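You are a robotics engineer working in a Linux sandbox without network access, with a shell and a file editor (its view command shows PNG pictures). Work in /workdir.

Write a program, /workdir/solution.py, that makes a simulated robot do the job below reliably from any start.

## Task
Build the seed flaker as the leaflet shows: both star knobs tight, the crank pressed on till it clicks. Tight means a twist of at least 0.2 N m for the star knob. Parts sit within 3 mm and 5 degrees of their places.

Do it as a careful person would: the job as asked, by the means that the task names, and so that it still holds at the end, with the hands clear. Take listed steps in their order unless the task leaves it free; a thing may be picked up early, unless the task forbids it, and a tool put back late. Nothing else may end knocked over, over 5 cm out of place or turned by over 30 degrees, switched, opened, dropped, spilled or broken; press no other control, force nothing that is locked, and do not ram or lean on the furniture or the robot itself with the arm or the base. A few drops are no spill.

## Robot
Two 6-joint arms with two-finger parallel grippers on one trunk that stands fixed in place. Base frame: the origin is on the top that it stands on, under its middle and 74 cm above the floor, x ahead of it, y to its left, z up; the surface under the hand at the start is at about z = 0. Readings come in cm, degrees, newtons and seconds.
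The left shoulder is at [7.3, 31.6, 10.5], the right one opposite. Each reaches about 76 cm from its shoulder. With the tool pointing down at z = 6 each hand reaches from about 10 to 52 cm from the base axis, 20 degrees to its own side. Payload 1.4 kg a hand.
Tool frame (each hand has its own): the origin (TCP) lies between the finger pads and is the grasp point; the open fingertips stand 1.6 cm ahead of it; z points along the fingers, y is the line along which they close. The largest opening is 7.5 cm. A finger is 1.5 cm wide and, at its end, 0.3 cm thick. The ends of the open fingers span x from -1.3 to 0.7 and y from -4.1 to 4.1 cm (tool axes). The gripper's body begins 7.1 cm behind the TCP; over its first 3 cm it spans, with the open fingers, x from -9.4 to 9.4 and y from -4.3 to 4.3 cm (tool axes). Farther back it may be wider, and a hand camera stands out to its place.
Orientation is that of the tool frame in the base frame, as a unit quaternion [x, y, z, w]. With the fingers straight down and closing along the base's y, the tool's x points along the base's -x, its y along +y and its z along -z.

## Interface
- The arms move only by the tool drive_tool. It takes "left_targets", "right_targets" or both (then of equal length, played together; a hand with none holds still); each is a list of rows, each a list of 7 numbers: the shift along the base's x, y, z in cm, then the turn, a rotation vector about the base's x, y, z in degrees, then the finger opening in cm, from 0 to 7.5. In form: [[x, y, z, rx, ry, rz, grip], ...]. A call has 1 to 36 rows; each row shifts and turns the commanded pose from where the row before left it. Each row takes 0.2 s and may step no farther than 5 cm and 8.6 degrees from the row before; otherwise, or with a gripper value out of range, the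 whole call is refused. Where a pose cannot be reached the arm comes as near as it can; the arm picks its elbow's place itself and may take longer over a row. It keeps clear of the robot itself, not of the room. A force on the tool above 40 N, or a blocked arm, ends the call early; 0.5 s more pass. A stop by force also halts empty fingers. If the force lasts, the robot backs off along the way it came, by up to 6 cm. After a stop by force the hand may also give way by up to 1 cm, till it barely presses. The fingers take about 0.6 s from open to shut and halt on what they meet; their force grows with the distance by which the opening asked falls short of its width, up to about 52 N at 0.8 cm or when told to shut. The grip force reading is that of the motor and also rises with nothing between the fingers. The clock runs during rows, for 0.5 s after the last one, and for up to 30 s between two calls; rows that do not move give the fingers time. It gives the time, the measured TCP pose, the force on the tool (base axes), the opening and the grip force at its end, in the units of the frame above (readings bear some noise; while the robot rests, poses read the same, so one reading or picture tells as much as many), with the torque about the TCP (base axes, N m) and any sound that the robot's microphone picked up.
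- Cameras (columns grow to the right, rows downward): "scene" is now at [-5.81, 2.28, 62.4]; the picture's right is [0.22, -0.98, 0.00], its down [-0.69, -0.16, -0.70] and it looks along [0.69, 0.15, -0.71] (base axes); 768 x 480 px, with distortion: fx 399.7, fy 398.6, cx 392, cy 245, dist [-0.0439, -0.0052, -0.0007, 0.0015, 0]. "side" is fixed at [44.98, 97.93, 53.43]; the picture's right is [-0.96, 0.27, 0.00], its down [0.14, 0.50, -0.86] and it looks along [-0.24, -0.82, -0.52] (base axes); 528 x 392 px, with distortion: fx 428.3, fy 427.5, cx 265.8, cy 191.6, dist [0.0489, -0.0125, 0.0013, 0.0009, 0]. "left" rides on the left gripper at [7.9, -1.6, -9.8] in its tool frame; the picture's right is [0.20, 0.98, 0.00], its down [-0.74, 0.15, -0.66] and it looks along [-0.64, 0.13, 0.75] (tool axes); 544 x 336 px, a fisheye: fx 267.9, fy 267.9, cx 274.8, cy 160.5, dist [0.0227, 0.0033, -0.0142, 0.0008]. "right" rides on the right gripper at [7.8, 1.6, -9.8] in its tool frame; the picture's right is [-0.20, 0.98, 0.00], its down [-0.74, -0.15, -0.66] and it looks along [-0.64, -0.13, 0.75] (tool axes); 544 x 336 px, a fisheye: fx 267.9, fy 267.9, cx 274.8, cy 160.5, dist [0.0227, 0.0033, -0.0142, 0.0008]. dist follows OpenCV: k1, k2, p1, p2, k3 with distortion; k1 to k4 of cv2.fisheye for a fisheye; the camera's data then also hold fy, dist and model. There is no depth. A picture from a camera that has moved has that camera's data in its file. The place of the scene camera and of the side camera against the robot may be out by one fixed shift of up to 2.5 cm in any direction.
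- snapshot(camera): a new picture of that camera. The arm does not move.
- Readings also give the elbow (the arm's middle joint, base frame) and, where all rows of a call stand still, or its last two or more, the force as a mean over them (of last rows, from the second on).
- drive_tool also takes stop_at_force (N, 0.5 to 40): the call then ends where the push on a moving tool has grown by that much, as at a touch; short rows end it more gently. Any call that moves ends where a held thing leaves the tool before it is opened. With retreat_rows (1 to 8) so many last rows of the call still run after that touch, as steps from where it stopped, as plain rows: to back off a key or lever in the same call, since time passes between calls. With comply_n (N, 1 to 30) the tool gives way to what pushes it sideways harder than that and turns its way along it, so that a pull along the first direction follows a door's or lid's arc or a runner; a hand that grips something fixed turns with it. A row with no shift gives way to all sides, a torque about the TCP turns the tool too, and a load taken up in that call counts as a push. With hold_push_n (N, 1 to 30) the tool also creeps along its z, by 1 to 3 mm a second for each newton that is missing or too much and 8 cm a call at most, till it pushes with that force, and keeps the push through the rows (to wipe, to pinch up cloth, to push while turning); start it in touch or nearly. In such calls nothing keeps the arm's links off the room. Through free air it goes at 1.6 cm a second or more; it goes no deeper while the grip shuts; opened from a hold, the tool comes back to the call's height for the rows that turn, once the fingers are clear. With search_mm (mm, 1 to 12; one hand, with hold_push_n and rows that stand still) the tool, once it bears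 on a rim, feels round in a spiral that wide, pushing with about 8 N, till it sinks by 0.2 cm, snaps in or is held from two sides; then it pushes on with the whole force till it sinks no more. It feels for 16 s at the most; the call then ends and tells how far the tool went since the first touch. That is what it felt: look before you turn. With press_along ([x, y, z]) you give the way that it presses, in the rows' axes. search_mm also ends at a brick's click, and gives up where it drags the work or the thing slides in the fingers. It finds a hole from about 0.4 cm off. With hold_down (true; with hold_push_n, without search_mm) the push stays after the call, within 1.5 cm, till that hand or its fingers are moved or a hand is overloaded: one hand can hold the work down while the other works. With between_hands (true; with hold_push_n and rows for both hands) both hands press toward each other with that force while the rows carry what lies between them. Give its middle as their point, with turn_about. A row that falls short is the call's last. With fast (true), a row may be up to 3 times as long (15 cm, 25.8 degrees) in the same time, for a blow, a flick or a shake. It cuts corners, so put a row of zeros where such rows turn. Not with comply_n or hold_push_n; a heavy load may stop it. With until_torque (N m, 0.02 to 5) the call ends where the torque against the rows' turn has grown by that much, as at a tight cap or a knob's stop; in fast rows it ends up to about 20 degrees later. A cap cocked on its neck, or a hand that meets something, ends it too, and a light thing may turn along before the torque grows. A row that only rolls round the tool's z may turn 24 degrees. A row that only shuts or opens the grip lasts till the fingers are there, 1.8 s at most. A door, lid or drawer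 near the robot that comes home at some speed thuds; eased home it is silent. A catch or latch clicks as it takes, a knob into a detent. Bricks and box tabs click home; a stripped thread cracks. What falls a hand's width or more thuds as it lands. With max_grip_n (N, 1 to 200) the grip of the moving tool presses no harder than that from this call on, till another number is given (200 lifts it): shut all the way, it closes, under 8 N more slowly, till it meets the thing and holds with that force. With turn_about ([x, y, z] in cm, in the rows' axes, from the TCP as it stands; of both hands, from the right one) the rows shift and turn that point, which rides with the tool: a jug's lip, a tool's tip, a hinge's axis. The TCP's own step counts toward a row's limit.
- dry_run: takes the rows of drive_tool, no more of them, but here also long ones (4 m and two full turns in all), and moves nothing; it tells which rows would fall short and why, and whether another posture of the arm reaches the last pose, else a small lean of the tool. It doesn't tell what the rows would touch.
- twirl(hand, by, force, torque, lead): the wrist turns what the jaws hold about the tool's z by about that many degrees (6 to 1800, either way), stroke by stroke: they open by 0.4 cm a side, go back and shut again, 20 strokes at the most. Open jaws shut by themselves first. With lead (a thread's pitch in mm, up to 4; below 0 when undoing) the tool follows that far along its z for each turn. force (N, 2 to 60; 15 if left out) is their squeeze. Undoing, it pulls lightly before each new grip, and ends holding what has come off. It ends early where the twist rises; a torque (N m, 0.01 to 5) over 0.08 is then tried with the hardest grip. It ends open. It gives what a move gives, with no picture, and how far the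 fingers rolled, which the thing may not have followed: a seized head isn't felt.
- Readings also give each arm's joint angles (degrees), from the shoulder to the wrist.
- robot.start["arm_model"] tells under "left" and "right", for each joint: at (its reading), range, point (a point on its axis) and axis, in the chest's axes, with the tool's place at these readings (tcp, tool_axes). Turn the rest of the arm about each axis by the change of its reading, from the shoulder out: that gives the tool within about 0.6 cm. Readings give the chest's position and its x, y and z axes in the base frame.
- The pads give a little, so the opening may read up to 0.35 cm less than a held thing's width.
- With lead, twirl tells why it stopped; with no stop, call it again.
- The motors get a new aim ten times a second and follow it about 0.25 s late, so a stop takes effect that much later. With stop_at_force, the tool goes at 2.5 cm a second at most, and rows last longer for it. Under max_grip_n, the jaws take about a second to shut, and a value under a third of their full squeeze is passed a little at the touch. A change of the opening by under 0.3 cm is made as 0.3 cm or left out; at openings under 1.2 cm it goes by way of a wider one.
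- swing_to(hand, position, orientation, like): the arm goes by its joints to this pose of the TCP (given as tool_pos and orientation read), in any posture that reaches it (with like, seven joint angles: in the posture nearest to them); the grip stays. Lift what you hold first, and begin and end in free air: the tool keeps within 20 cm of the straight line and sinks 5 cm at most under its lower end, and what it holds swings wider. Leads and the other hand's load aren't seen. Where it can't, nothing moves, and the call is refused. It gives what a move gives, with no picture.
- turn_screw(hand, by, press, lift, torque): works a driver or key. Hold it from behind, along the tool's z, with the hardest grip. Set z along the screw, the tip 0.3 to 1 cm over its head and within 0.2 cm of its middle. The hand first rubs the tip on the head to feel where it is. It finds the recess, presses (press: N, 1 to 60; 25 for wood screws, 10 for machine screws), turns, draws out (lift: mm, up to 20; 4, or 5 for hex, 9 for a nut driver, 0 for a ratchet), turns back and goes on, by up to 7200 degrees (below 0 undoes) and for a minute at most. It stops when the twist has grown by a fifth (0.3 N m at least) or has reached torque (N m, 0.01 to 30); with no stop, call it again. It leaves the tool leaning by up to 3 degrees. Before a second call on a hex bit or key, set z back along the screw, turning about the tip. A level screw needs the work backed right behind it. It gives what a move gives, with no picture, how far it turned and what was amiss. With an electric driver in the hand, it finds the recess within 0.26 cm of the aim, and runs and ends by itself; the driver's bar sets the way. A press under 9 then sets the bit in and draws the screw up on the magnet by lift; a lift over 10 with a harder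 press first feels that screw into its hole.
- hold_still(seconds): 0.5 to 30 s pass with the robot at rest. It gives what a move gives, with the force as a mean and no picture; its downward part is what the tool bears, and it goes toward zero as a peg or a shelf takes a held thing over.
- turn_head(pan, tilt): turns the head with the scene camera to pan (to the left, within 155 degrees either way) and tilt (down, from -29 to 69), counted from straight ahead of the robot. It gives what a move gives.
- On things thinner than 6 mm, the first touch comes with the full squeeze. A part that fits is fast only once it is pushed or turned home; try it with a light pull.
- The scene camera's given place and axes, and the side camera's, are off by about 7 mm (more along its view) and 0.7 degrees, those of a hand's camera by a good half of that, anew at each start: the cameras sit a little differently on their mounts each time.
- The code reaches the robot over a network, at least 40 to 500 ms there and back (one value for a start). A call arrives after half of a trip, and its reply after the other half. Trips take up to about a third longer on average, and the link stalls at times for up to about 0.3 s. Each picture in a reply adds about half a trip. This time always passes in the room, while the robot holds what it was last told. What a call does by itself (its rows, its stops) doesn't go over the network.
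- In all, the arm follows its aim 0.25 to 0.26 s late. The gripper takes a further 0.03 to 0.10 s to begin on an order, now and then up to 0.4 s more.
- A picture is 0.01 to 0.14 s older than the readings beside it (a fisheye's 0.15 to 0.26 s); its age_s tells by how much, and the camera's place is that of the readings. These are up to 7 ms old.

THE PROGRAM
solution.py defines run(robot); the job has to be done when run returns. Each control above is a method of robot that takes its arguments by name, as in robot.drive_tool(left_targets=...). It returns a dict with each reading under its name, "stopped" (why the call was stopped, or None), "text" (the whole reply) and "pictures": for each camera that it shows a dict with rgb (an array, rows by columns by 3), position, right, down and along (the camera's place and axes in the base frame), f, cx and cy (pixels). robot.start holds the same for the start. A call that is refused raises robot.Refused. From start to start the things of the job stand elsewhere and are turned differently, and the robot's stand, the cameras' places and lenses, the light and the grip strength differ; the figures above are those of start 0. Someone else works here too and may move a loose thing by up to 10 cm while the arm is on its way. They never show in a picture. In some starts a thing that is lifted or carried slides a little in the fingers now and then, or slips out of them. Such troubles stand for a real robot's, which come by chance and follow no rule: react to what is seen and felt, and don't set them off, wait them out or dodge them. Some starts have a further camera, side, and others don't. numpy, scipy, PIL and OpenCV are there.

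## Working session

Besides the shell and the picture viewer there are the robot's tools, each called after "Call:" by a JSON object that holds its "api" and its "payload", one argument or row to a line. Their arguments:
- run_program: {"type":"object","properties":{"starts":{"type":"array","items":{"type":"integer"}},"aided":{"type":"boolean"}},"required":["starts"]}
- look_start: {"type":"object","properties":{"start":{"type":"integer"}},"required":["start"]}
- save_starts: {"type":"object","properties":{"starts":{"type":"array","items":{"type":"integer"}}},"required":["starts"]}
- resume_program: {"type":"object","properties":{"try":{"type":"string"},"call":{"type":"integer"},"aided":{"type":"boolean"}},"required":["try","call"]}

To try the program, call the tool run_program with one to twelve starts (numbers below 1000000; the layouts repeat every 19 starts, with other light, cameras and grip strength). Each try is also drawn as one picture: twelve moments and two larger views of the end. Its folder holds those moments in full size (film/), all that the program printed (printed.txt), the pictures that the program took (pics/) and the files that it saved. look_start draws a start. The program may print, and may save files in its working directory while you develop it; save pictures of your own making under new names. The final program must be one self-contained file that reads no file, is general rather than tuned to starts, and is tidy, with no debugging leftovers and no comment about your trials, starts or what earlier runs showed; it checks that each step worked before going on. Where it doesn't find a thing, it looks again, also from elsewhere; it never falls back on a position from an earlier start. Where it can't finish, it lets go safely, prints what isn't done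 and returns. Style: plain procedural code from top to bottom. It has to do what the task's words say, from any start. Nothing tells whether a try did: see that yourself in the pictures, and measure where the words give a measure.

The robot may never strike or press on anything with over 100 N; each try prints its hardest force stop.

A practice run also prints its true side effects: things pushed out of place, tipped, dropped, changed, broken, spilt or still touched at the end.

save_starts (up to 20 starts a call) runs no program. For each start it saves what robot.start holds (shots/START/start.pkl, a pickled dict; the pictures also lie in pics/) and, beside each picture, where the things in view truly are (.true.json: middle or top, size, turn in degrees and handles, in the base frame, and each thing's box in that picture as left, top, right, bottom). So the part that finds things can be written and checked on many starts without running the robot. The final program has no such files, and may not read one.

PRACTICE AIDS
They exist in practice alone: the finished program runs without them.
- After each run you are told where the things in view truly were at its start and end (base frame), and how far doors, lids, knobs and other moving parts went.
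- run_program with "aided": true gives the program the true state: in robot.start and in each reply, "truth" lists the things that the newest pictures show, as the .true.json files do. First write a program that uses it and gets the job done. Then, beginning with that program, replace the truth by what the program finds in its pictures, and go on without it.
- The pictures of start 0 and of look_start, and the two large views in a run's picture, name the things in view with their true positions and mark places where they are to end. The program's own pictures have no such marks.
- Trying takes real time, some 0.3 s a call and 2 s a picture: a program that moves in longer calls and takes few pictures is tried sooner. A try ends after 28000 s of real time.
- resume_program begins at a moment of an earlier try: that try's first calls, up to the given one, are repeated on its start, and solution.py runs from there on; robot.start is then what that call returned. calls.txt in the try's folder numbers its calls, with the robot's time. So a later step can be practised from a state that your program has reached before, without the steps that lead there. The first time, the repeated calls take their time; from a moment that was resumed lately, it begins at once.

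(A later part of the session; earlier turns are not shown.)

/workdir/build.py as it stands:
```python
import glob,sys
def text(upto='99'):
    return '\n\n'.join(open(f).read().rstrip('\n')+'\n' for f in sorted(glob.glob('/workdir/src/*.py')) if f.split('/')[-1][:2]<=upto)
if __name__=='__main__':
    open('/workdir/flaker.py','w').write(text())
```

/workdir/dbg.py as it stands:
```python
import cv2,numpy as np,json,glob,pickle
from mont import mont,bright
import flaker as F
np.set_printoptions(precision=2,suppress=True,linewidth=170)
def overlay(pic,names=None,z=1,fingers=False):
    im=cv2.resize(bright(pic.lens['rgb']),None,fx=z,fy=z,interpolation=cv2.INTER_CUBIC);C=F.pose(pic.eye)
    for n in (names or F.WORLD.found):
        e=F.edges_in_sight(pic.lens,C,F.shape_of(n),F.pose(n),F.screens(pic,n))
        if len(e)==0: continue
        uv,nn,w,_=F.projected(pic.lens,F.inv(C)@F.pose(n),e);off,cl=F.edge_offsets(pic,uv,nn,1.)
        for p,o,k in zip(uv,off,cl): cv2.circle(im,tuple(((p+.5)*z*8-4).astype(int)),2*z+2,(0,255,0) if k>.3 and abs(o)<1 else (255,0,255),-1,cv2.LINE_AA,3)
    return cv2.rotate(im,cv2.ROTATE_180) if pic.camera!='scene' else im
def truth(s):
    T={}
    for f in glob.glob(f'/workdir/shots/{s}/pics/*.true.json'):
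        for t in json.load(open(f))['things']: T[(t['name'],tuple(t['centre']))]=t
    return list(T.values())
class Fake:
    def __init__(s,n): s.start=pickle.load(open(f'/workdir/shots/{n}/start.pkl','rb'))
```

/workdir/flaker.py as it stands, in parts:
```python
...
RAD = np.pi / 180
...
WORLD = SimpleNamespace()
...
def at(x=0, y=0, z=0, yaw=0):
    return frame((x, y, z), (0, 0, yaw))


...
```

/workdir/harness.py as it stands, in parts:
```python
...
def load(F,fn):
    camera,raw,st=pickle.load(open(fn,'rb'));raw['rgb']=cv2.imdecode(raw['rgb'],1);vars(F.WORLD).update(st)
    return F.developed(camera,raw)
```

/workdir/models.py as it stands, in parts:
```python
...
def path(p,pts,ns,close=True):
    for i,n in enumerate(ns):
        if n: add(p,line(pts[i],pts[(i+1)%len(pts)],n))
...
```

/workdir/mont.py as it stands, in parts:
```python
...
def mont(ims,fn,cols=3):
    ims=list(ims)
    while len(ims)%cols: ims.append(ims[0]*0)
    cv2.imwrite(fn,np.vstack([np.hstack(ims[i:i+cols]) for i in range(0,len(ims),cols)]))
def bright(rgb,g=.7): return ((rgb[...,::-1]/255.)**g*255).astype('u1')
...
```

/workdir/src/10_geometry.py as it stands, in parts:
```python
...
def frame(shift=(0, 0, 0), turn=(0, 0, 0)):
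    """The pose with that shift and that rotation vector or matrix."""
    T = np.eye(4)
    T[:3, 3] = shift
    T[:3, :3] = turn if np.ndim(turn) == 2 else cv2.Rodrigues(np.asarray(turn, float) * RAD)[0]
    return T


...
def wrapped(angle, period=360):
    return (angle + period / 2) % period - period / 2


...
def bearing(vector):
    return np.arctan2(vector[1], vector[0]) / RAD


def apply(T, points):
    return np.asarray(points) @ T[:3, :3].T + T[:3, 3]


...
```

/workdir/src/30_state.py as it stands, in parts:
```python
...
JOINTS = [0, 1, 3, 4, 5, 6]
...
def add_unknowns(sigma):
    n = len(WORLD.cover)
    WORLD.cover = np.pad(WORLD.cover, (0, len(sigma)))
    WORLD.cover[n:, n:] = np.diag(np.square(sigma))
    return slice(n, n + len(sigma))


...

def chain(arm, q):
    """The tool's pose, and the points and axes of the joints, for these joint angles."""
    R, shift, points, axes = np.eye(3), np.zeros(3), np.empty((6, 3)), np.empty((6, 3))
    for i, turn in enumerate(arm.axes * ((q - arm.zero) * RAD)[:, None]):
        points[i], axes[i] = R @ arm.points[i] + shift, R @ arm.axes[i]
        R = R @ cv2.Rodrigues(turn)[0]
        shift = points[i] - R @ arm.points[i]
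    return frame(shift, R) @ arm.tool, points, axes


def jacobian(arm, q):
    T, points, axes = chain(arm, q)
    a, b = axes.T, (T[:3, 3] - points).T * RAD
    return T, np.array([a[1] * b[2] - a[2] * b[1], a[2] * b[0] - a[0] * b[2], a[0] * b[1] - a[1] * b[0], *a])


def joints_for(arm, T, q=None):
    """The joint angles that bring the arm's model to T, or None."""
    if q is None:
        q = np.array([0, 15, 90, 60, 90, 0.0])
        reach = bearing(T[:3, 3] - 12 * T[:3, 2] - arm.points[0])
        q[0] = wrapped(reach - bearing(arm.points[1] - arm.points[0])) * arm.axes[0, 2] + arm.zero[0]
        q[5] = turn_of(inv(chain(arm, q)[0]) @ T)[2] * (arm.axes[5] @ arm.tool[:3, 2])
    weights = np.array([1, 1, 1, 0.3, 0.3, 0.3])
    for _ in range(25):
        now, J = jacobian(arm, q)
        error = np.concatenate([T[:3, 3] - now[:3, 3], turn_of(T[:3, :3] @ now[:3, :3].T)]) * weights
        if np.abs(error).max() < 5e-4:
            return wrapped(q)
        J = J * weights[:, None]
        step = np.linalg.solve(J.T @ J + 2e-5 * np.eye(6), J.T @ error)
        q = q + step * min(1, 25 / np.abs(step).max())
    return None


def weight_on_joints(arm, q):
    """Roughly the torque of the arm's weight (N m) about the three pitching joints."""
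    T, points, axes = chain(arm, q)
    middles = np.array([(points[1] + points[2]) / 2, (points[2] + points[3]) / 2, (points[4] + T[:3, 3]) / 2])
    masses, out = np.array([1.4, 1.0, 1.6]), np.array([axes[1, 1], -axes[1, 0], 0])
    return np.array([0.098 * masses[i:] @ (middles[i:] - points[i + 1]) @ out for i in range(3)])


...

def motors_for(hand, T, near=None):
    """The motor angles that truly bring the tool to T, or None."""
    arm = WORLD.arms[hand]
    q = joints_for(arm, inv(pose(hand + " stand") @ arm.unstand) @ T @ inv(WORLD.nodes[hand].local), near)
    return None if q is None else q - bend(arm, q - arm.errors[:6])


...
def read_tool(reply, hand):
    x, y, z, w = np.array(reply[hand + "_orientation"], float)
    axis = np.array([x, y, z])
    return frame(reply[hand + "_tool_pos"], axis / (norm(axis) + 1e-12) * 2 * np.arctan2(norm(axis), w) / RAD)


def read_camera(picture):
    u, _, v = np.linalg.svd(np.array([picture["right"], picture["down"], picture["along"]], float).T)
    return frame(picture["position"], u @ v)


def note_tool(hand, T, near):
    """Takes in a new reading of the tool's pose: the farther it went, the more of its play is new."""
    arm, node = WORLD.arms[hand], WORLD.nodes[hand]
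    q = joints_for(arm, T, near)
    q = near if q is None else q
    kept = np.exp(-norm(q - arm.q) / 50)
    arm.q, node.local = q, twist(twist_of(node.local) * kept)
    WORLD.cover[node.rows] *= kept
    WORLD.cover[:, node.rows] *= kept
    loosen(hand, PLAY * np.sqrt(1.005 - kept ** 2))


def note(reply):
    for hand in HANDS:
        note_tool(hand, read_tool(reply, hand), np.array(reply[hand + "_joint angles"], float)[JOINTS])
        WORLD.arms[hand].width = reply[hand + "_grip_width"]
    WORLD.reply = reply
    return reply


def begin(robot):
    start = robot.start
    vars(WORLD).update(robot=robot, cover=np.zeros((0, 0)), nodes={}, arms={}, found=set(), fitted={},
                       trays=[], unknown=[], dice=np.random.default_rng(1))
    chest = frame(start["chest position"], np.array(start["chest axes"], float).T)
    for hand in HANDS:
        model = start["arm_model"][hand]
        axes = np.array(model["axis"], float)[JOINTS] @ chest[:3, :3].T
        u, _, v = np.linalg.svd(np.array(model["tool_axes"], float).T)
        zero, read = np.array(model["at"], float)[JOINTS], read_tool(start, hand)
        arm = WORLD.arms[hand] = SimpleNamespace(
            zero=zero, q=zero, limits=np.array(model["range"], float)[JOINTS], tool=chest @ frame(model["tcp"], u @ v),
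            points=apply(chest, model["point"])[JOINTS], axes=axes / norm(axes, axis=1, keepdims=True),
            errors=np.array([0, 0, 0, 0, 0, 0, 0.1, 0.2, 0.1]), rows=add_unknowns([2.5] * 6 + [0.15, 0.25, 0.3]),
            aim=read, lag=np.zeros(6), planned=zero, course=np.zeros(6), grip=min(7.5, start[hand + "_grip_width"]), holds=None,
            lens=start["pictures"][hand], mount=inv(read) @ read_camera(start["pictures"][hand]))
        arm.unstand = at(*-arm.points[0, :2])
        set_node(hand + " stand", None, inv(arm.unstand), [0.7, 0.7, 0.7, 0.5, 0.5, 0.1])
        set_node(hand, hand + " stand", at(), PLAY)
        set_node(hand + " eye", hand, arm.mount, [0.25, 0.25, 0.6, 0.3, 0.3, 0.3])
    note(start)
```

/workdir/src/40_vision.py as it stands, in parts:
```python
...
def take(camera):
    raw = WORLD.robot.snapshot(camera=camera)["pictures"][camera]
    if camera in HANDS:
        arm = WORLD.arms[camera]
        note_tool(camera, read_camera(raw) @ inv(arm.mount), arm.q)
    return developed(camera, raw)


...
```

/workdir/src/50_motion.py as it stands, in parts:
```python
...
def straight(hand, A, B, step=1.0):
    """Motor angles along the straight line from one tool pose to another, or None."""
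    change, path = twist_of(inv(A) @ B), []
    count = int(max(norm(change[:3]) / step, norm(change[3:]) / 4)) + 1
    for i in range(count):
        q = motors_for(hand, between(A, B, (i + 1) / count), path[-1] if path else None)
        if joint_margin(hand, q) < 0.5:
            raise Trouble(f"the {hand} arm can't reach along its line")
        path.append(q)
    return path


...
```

View /workdir/runs/010_start0/survey.png

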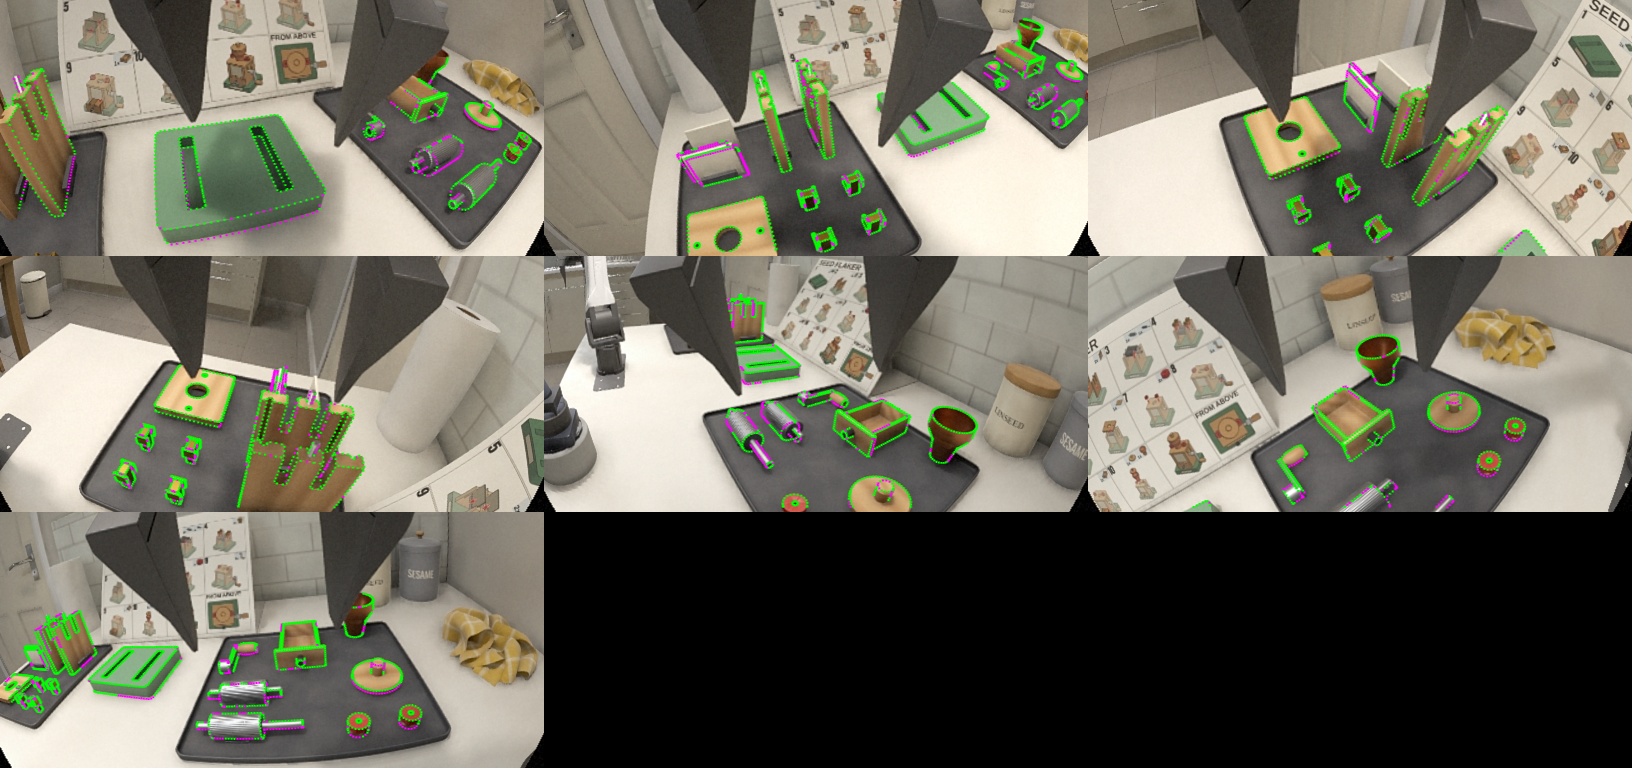

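View /workdir/start0/pics/000_scene.png

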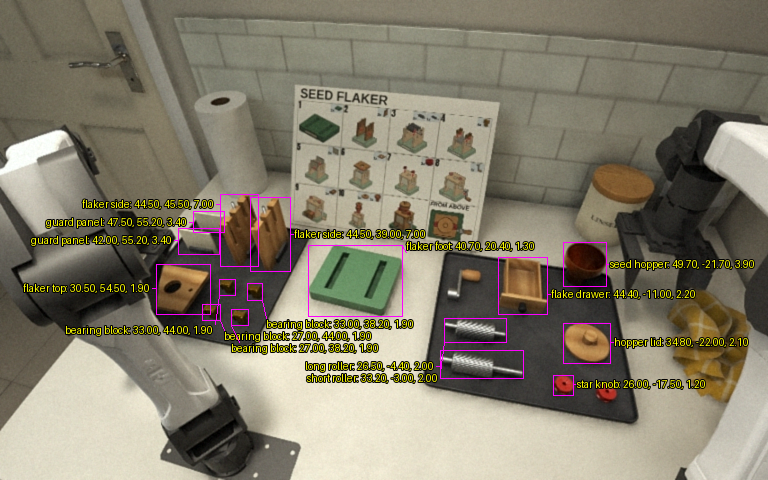

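View /workdir/v/leaf2.png

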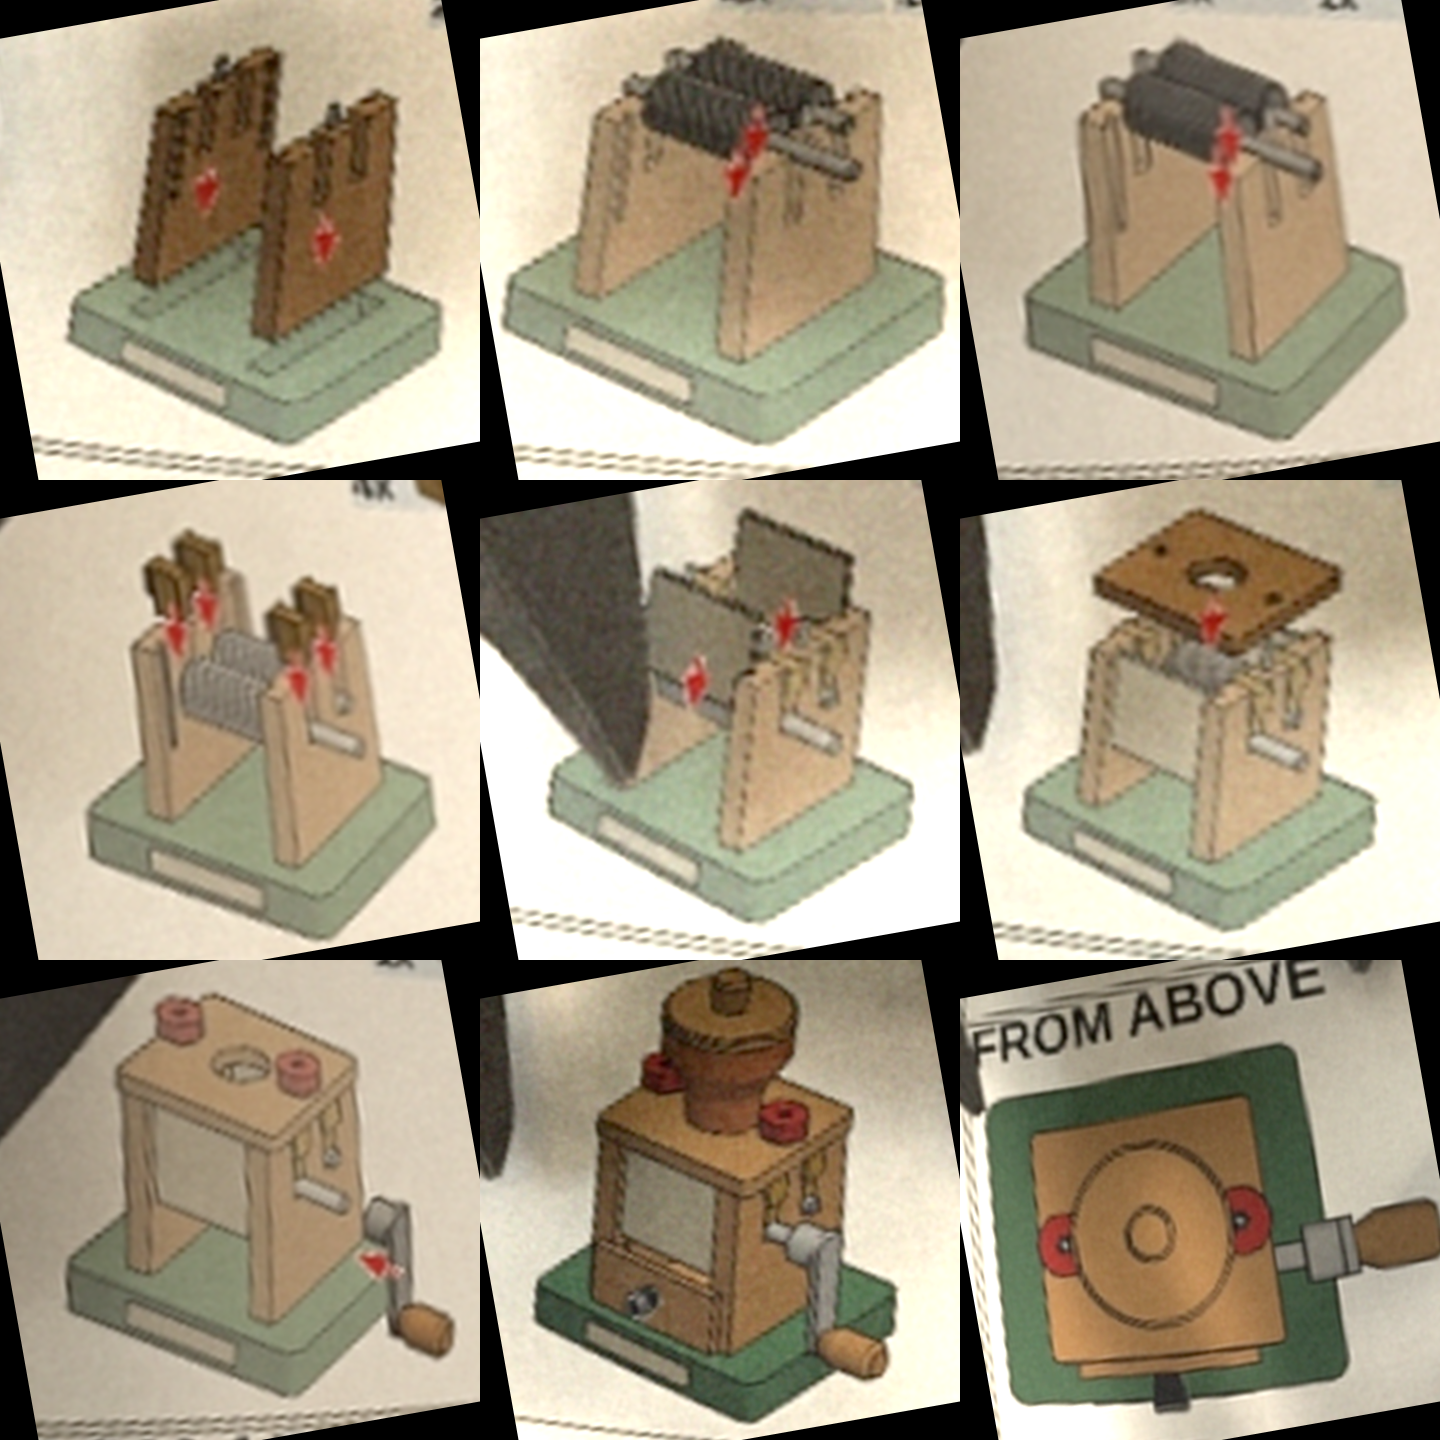

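```bash
cd /workdir; cat runs/010_start0/printed.txt | cut -c1-1500; cat mont.py; python3 - <<'E'
import dbg
for t in dbg.truth(0): print({k:v for k,v in t.items() if k!='box'})
E
```

```text
foot 42.0,20.4/86; knob 1 27.7,-24.6/-0; knob 2 27.6,-18.0/-0; hopper 51.5,-22.0/-0; side 1 45.5,39.2/91; side 2 45.5,45.7/-90; top 31.3,54.7/91; drawer 42.3,-11.3/-90; lid 36.5,-22.5/-0; block 1 27.9,44.1/91; block 2 28.0,38.3/89; block 3 34.0,38.3/92; block 4 34.0,44.1/88; long roller 27.9,-3.4/-89; short roller 33.9,-3.3/91; crank 41.9,2.3/-89; panel 1 43.6,56.3/91; panel 2 42.3,54.9/90 128.06377983093262 39.231180906295776
import sys,pickle,cv2,numpy as np
def mont(ims,fn,cols=3):
    ims=list(ims)
    while len(ims)%cols: ims.append(ims[0]*0)
    cv2.imwrite(fn,np.vstack([np.hstack(ims[i:i+cols]) for i in range(0,len(ims),cols)]))
def bright(rgb,g=.7): return ((rgb[...,::-1]/255.)**g*255).astype('u1')
if __name__=='__main__':
    L=pickle.load(open(sys.argv[1]+'/log.pkl','rb'));ims=[]
    for i in eval(sys.argv[2]):
        im=cv2.rotate(bright(L[i][2]['rgb']),cv2.ROTATE_180)[60:];cv2.putText(im,str(i),(30,30),0,.8,(0,255,255),2);ims.append(im)
    mont(ims,'v/m.png')
{'name': 'flaker foot', 'centre': [40.7, 20.4, 1.3], 'size': [15.0, 13.0, 2.6], 'yaw': 85.0, 'tilt': 0, 'foot_top_z': [0.0, 2.6]}
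{'name': 'flaker side', 'centre': [44.5, 45.5, 7.0], 'size': [1.4, 9.6, 13.2], 'yaw': -90.0, 'tilt': 0, 'foot_top_z': [0.4, 13.6]}
{'name': 'guard panel', 'centre': [42.0, 55.2, 3.4], 'size': [7.4, 0.4, 6.0], 'yaw': -90.0, 'tilt': 0, 'foot_top_z': [0.4, 6.4]}
{'name': 'bearing block', 'centre': [33.0, 44.0, 1.9], 'size': [2.1, 1.6, 3.0], 'yaw': -90.0, 'tilt': 0, 'foot_top_z': [0.4, 3.4]}
{'name': 'bearing block', 'centre': [27.0, 44.0, 1.9], 'size': [2.1, 1.6, 3.0], 'yaw': -90.0, 'tilt': 0, 'foot_top_z': [0.4, 3.4]}
{'name': 'flaker side', 'centre': [44.5, 39.0, 7.0], 'size': [1.4, 9.6, 13.2], 'yaw': 90.0, 'tilt': 0, 'foot_top_z': [0.4, 13.6]}
{'name': 'guard panel', 'centre': [47.5, 55.2, 3.4], 'size': [7.4, 0.4, 6.0], 'yaw': -90.0, 'tilt': 0, 'foot_top_z': [0.4, 6.4]}
{'name': 'bearing block', 'centre': [33.0, 38.2, 1.9], 'size': [2.1, 1.6, 3.0], 'yaw': -90.0, 'tilt': 0, 'foot_top_z': [0.4, 3.4]}
{'name': 'bearing block', 'centre': [27.0, 38.2, 1.9], 'size': [2.1, 1.6, 3.0], 'yaw': -90.0, 'tilt': 0, 'foot_top_z': [0.4, 3.4]}
{'name': 'long roller', 'centre': [26.5, -4.4, 2.0], 'size': [3.2, 3.2, 13.2], 'yaw': 0.0, 'tilt': 90, 'foot_top_z': [0.1, 3.8]}
{'name': 'short roller', 'centre': [33.2, -3.0, 2.0], 'size': [3.2, 3.2, 10.4], 'yaw': 0.0, 'tilt': 90, 'foot_top_z': [0.1, 3.8]}
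{'name': 'flaker top', 'centre': [30.5, 54.5, 1.9], 'size': [10.4, 9.6, 1.0], 'yaw': -90.0, 'tilt': 0, 'foot_top_z': [1.4, 2.4]}
{'name': 'seed hopper', 'centre': [49.7, -21.7, 3.9], 'size': [7.3, 6.9, 7.0], 'yaw': -171.0, 'tilt': 2, 'foot_top_z': [0.3, 7.6]}
{'name': 'hopper lid', 'centre': [34.8, -22.0, 2.1], 'size': [7.4, 7.4, 3.4], 'yaw': -90.0, 'tilt': 0, 'foot_top_z': [0.4, 3.8]}
{'name': 'flake drawer', 'centre': [44.4, -11.0, 2.2], 'size': [8.0, 11.8, 3.6], 'yaw': -90.0, 'tilt': 0, 'foot_top_z': [0.4, 4.0]}
{'name': 'star knob', 'centre': [26.0, -17.5, 1.2], 'size': [2.7, 2.6, 1.6], 'yaw': -90.0, 'tilt': 0, 'foot_top_z': [0.4, 2.0]}
```

```bash
cd /workdir; python3 - <<'E'
import dbg,flaker as F,numpy as np,time
np.set_printoptions(precision=3,suppress=True)
for s in (0,5):
  F.begin(dbg.Fake(s))
  for h in F.HANDS:
    a=F.WORLD.arms[h]
    T,p,ax=F.chain(a,np.zeros(6))
    print(h,'\n',np.c_[p,ax,a.limits],'\n',T[:3])
E
```

```text
left 
 [[   5.99    30.01     6.42     0.       0.      -1.    -148.     173.   ]
 [   7.995   30.007   10.51     0.       1.       0.     -88.     118.   ]
 [   7.995   30.006   36.918    0.       1.       0.       2.     175.   ]
 [   2.      30.002   61.413    0.       1.       0.     -88.      88.   ]
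 [  -1.949   30.012   68.816   -1.       0.      -0.       2.     178.   ]
 [   1.998   26.485   68.817   -0.       1.       0.    -118.     118.   ]] 
 [[ 1.    -0.     0.     6.397]
 [ 0.    -0.    -1.    13.388]
 [ 0.     1.    -0.    68.812]]
right 
 [[   5.99   -29.99     6.42     0.       0.       1.    -148.     173.   ]
 [   7.99   -29.985   10.51     0.       1.       0.     -88.     118.   ]
 [   7.99   -29.988   36.918    0.       1.      -0.       2.     175.   ]
 [   1.99   -29.991   61.418    0.       1.      -0.     -88.      88.   ]
 [  -1.962  -29.989   68.824    1.      -0.       0.       2.     178.   ]
 [   1.991  -26.463   68.824    0.       1.      -0.    -118.     118.   ]] 
 [[  1.     -0.      0.      6.396]
 [ -0.      0.      1.    -13.359]
 [ -0.     -1.      0.     68.827]]
left 
 [[   6.01    30.       6.42     0.       0.      -1.    -148.     173.   ]
 [   8.01    29.996   10.51     0.       1.       0.     -88.     118.   ]
 [   8.011   29.996   36.91     0.       1.       0.       2.     175.   ]
 [   2.01    29.998   61.405    0.       1.      -0.     -88.      88.   ]
 [  -1.946   30.004   68.809   -1.       0.       0.       2.     178.   ]
 [   2.002   26.477   68.804    0.       1.       0.    -118.     118.   ]] 
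 [[ 1.     0.    -0.     6.402]
 [-0.    -0.    -1.    13.379]
 [-0.     1.    -0.    68.806]]
right 
 [[   6.01   -30.       6.42     0.       0.       1.    -148.     173.   ]
 [   8.01   -29.995   10.51     0.       1.       0.     -88.     118.   ]
 [   8.009  -29.999   36.912    0.       1.      -0.       2.     175.   ]
 [   2.005  -29.998   61.412    0.       1.      -0.     -88.      88.   ]
 [  -1.941  -30.006   68.811    1.      -0.       0.       2.     178.   ]
 [   2.008  -26.471   68.808    0.       1.       0.    -118.     118.   ]] 
 [[  1.      0.      0.      6.405]
 [ -0.      0.      1.    -13.371]
 [  0.     -1.      0.     68.804]]
```

```bash
cd /workdir; python3 - <<'E'
import re
p='src/30_state.py';s=open(p).read()
a=s.index('def chain(');b=s.index('def weight_on_joints')
s=s[:a]+'''def chain(arm, q):
    """The tool's pose, and the points and axes of the joints, for these joint angles."""
    R, shift, points, axes = np.eye(3), np.zeros(3), np.empty((6, 3)), np.empty((6, 3))
    for i, turn in enumerate(arm.axes * (q * RAD)[:, None]):
        points[i], axes[i] = R @ arm.points[i] + shift, R @ arm.axes[i]
        R = R @ cv2.Rodrigues(turn)[0]
        shift = points[i] - R @ arm.points[i]
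    return frame(shift, R) @ arm.tool, points, axes


def joints_for(arm, T):
    """The joint angles that bring the arm's model to T, or None. Links are complex: height + i reach."""
    move, side = T @ inv(arm.tool), arm.axes[4, 0]
    wrist = apply(move, arm.points[4]) - arm.points[0]
    R = at(yaw=-bearing(wrist))[:3, :3] @ move[:3, :3]
    pitch = np.arctan2(side * R[0, 1], side * R[2, 1])
    stand, upper, fore, last, _ = np.diff(arm.points, axis=0) @ (1j, 0, 1)
    span = wrist[2] + 1j * norm(wrist[:2]) - stand - last * np.exp(1j * pitch)
    cosine = (abs(span) ** 2 - abs(upper) ** 2 - abs(fore) ** 2) / (2 * abs(upper * fore))
    if abs(cosine) > 1:
        return None
    elbow = np.arccos(cosine) - np.angle(fore / upper)
    shoulder = np.angle(span / (upper + fore * np.exp(1j * elbow)))
    return wrapped(np.array([bearing(wrist) * RAD * arm.axes[0, 2], shoulder, elbow, pitch - shoulder - elbow,
                             np.arccos(np.clip(R[1, 1], -1, 1)), np.arctan2(side * R[1, 0], -side * R[1, 2])]) / RAD)


def upright_arm(model, chest):
    """The arm's model with all joints at zero, where its axes lie along those of the base."""
    u, _, v = np.linalg.svd(np.array(model["tool_axes"], float).T)
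    axes = np.array(model["axis"], float)[JOINTS] @ chest[:3, :3].T
    read = SimpleNamespace(points=apply(chest, model["point"])[JOINTS], axes=axes / norm(axes, axis=1, keepdims=True),
                           tool=chest @ frame(model["tcp"], u @ v))
    tool, points, axes = chain(read, -np.array(model["at"], float)[JOINTS])
    points[4] = points[5, 0], points[0, 1], tool[2, 3]
    points[5, 2], points[:4, 1] = tool[2, 3], points[0, 1]
    return SimpleNamespace(points=points, axes=axes.round(), tool=frame(tool[:3, 3], tool[:3, :3].round()),
                           limits=np.array(model["range"], float)[JOINTS])


'''+s[b:]
s=s.replace('def motors_for(hand, T, near=None):','def motors_for(hand, T):').replace(' @ inv(WORLD.nodes[hand].local), near)',' @ inv(WORLD.nodes[hand].local))')
s=s.replace('''def note_tool(hand, T, near):''','''def note_tool(hand, T):''').replace('''    q = joints_for(arm, T, near)
    q = near if q is None else q
''','''    q = joints_for(arm, T)
''').replace('''note_tool(hand, read_tool(reply, hand), np.array(reply[hand + "_joint angles"], float)[JOINTS])''','''note_tool(hand, read_tool(reply, hand))''')
a=s.index('        model = start["arm_model"][hand]');b=s.index('        arm.unstand =')
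s=s[:a]+'''        arm = WORLD.arms[hand] = upright_arm(start["arm_model"][hand], chest)
        read = read_tool(start, hand)
        vars(arm).update(q=joints_for(arm, read), aim=read, lag=np.zeros(6), planned=joints_for(arm, read),
                         course=np.zeros(6), grip=7.5, holds=None, lens=start["pictures"][hand],
                         mount=inv(read) @ read_camera(start["pictures"][hand]),
                         errors=np.array([0, 0, 0, 0, 0, 0, 0.1, 0.2, 0.1]),
                         rows=add_unknowns([2.5] * 6 + [0.15, 0.25, 0.3]))
'''+s[b:]
open(p,'w').write(s)
p='src/40_vision.py';s=open(p).read()
s=s.replace('''        arm = WORLD.arms[camera]
        note_tool(camera, read_camera(raw) @ inv(arm.mount), arm.q)''','''        note_tool(camera, read_camera(raw) @ inv(WORLD.arms[camera].mount))''')
open(p,'w').write(s)
p='src/50_motion.py';s=open(p).read()
s=s.replace(', path[-1] if path else None)',')')
open(p,'w').write(s)
E
python3 build.py; python3 - <<'E'
import dbg,flaker as F,numpy as np,time
np.set_printoptions(precision=3,suppress=True)
for s in (0,5):
  r=dbg.Fake(s);F.begin(r)
  for h in F.HANDS:
    a=F.WORLD.arms[h]
    print(a.q,r.start[h+'_joint angles'])
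    q=np.array([20,30,70,40,60,-50.]);t=time.time()
    T=F.chain(a,q)[0]
    for i in range(100): q2=F.joints_for(a,T)
    print(q2,(time.time()-t)*10,'ms');t=time.time()
    for i in range(100): q2=F.motors_for(h,T)
    print((time.time()-t)*10,'ms')
E
python3 - <<'E'
import sys;sys.path.insert(0,'/workdir')
import pickle,cv2,numpy as np
from mont import *
ims=[]
for s,n,(x,y) in ((0,9,(120,180)),(0,11,(240,110)),(6,9,(120,180)),(6,11,(240,110))):
    c,raw,st=pickle.load(open(f'/workdir/runs/010_start{s}/st/{n:04d}.pkl','rb'))
    im=cv2.rotate(bright(cv2.imdecode(raw['rgb'],1),1),cv2.ROTATE_180)[80:]
    ims.append(cv2.resize(im,None,fx=1.5,fy=1.5,interpolation=cv2.INTER_CUBIC))
mont(ims,'/workdir/v/m.png',2)
E
```

```text
[-51.14    3.462 101.646  75.035  90.179 -51.254] [-51.1, 3.5, 0.0, 101.6, 75.0, 90.2, -51.2]
[ 20.  30.  70.  40.  60. -50.] 0.08816957473754883 ms
0.27317047119140625 ms
[ 0.4   25.502 73.615 81.795 89.534  0.511] [0.4, 25.5, 0.0, 73.6, 81.8, 89.5, 0.5]
[ 20.  30.  70.  40.  60. -50.] 0.0866389274597168 ms
0.27320146560668945 ms
[-49.638   3.891 100.432  75.391  90.547 -49.181] [-49.6, 3.9, 0.0, 100.5, 75.3, 90.6, -49.2]
[ 20.  30.  70.  40.  60. -50.] 0.09081602096557617 ms
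0.28266429901123047 ms
[ 0.394 25.151 73.48  82.855 89.643  0.618] [0.4, 25.2, 0.0, 73.4, 82.9, 89.7, 0.6]
[ 20.  30.  70.  40.  60. -50.] 0.08559465408325195 ms
0.2675604820251465 ms
```

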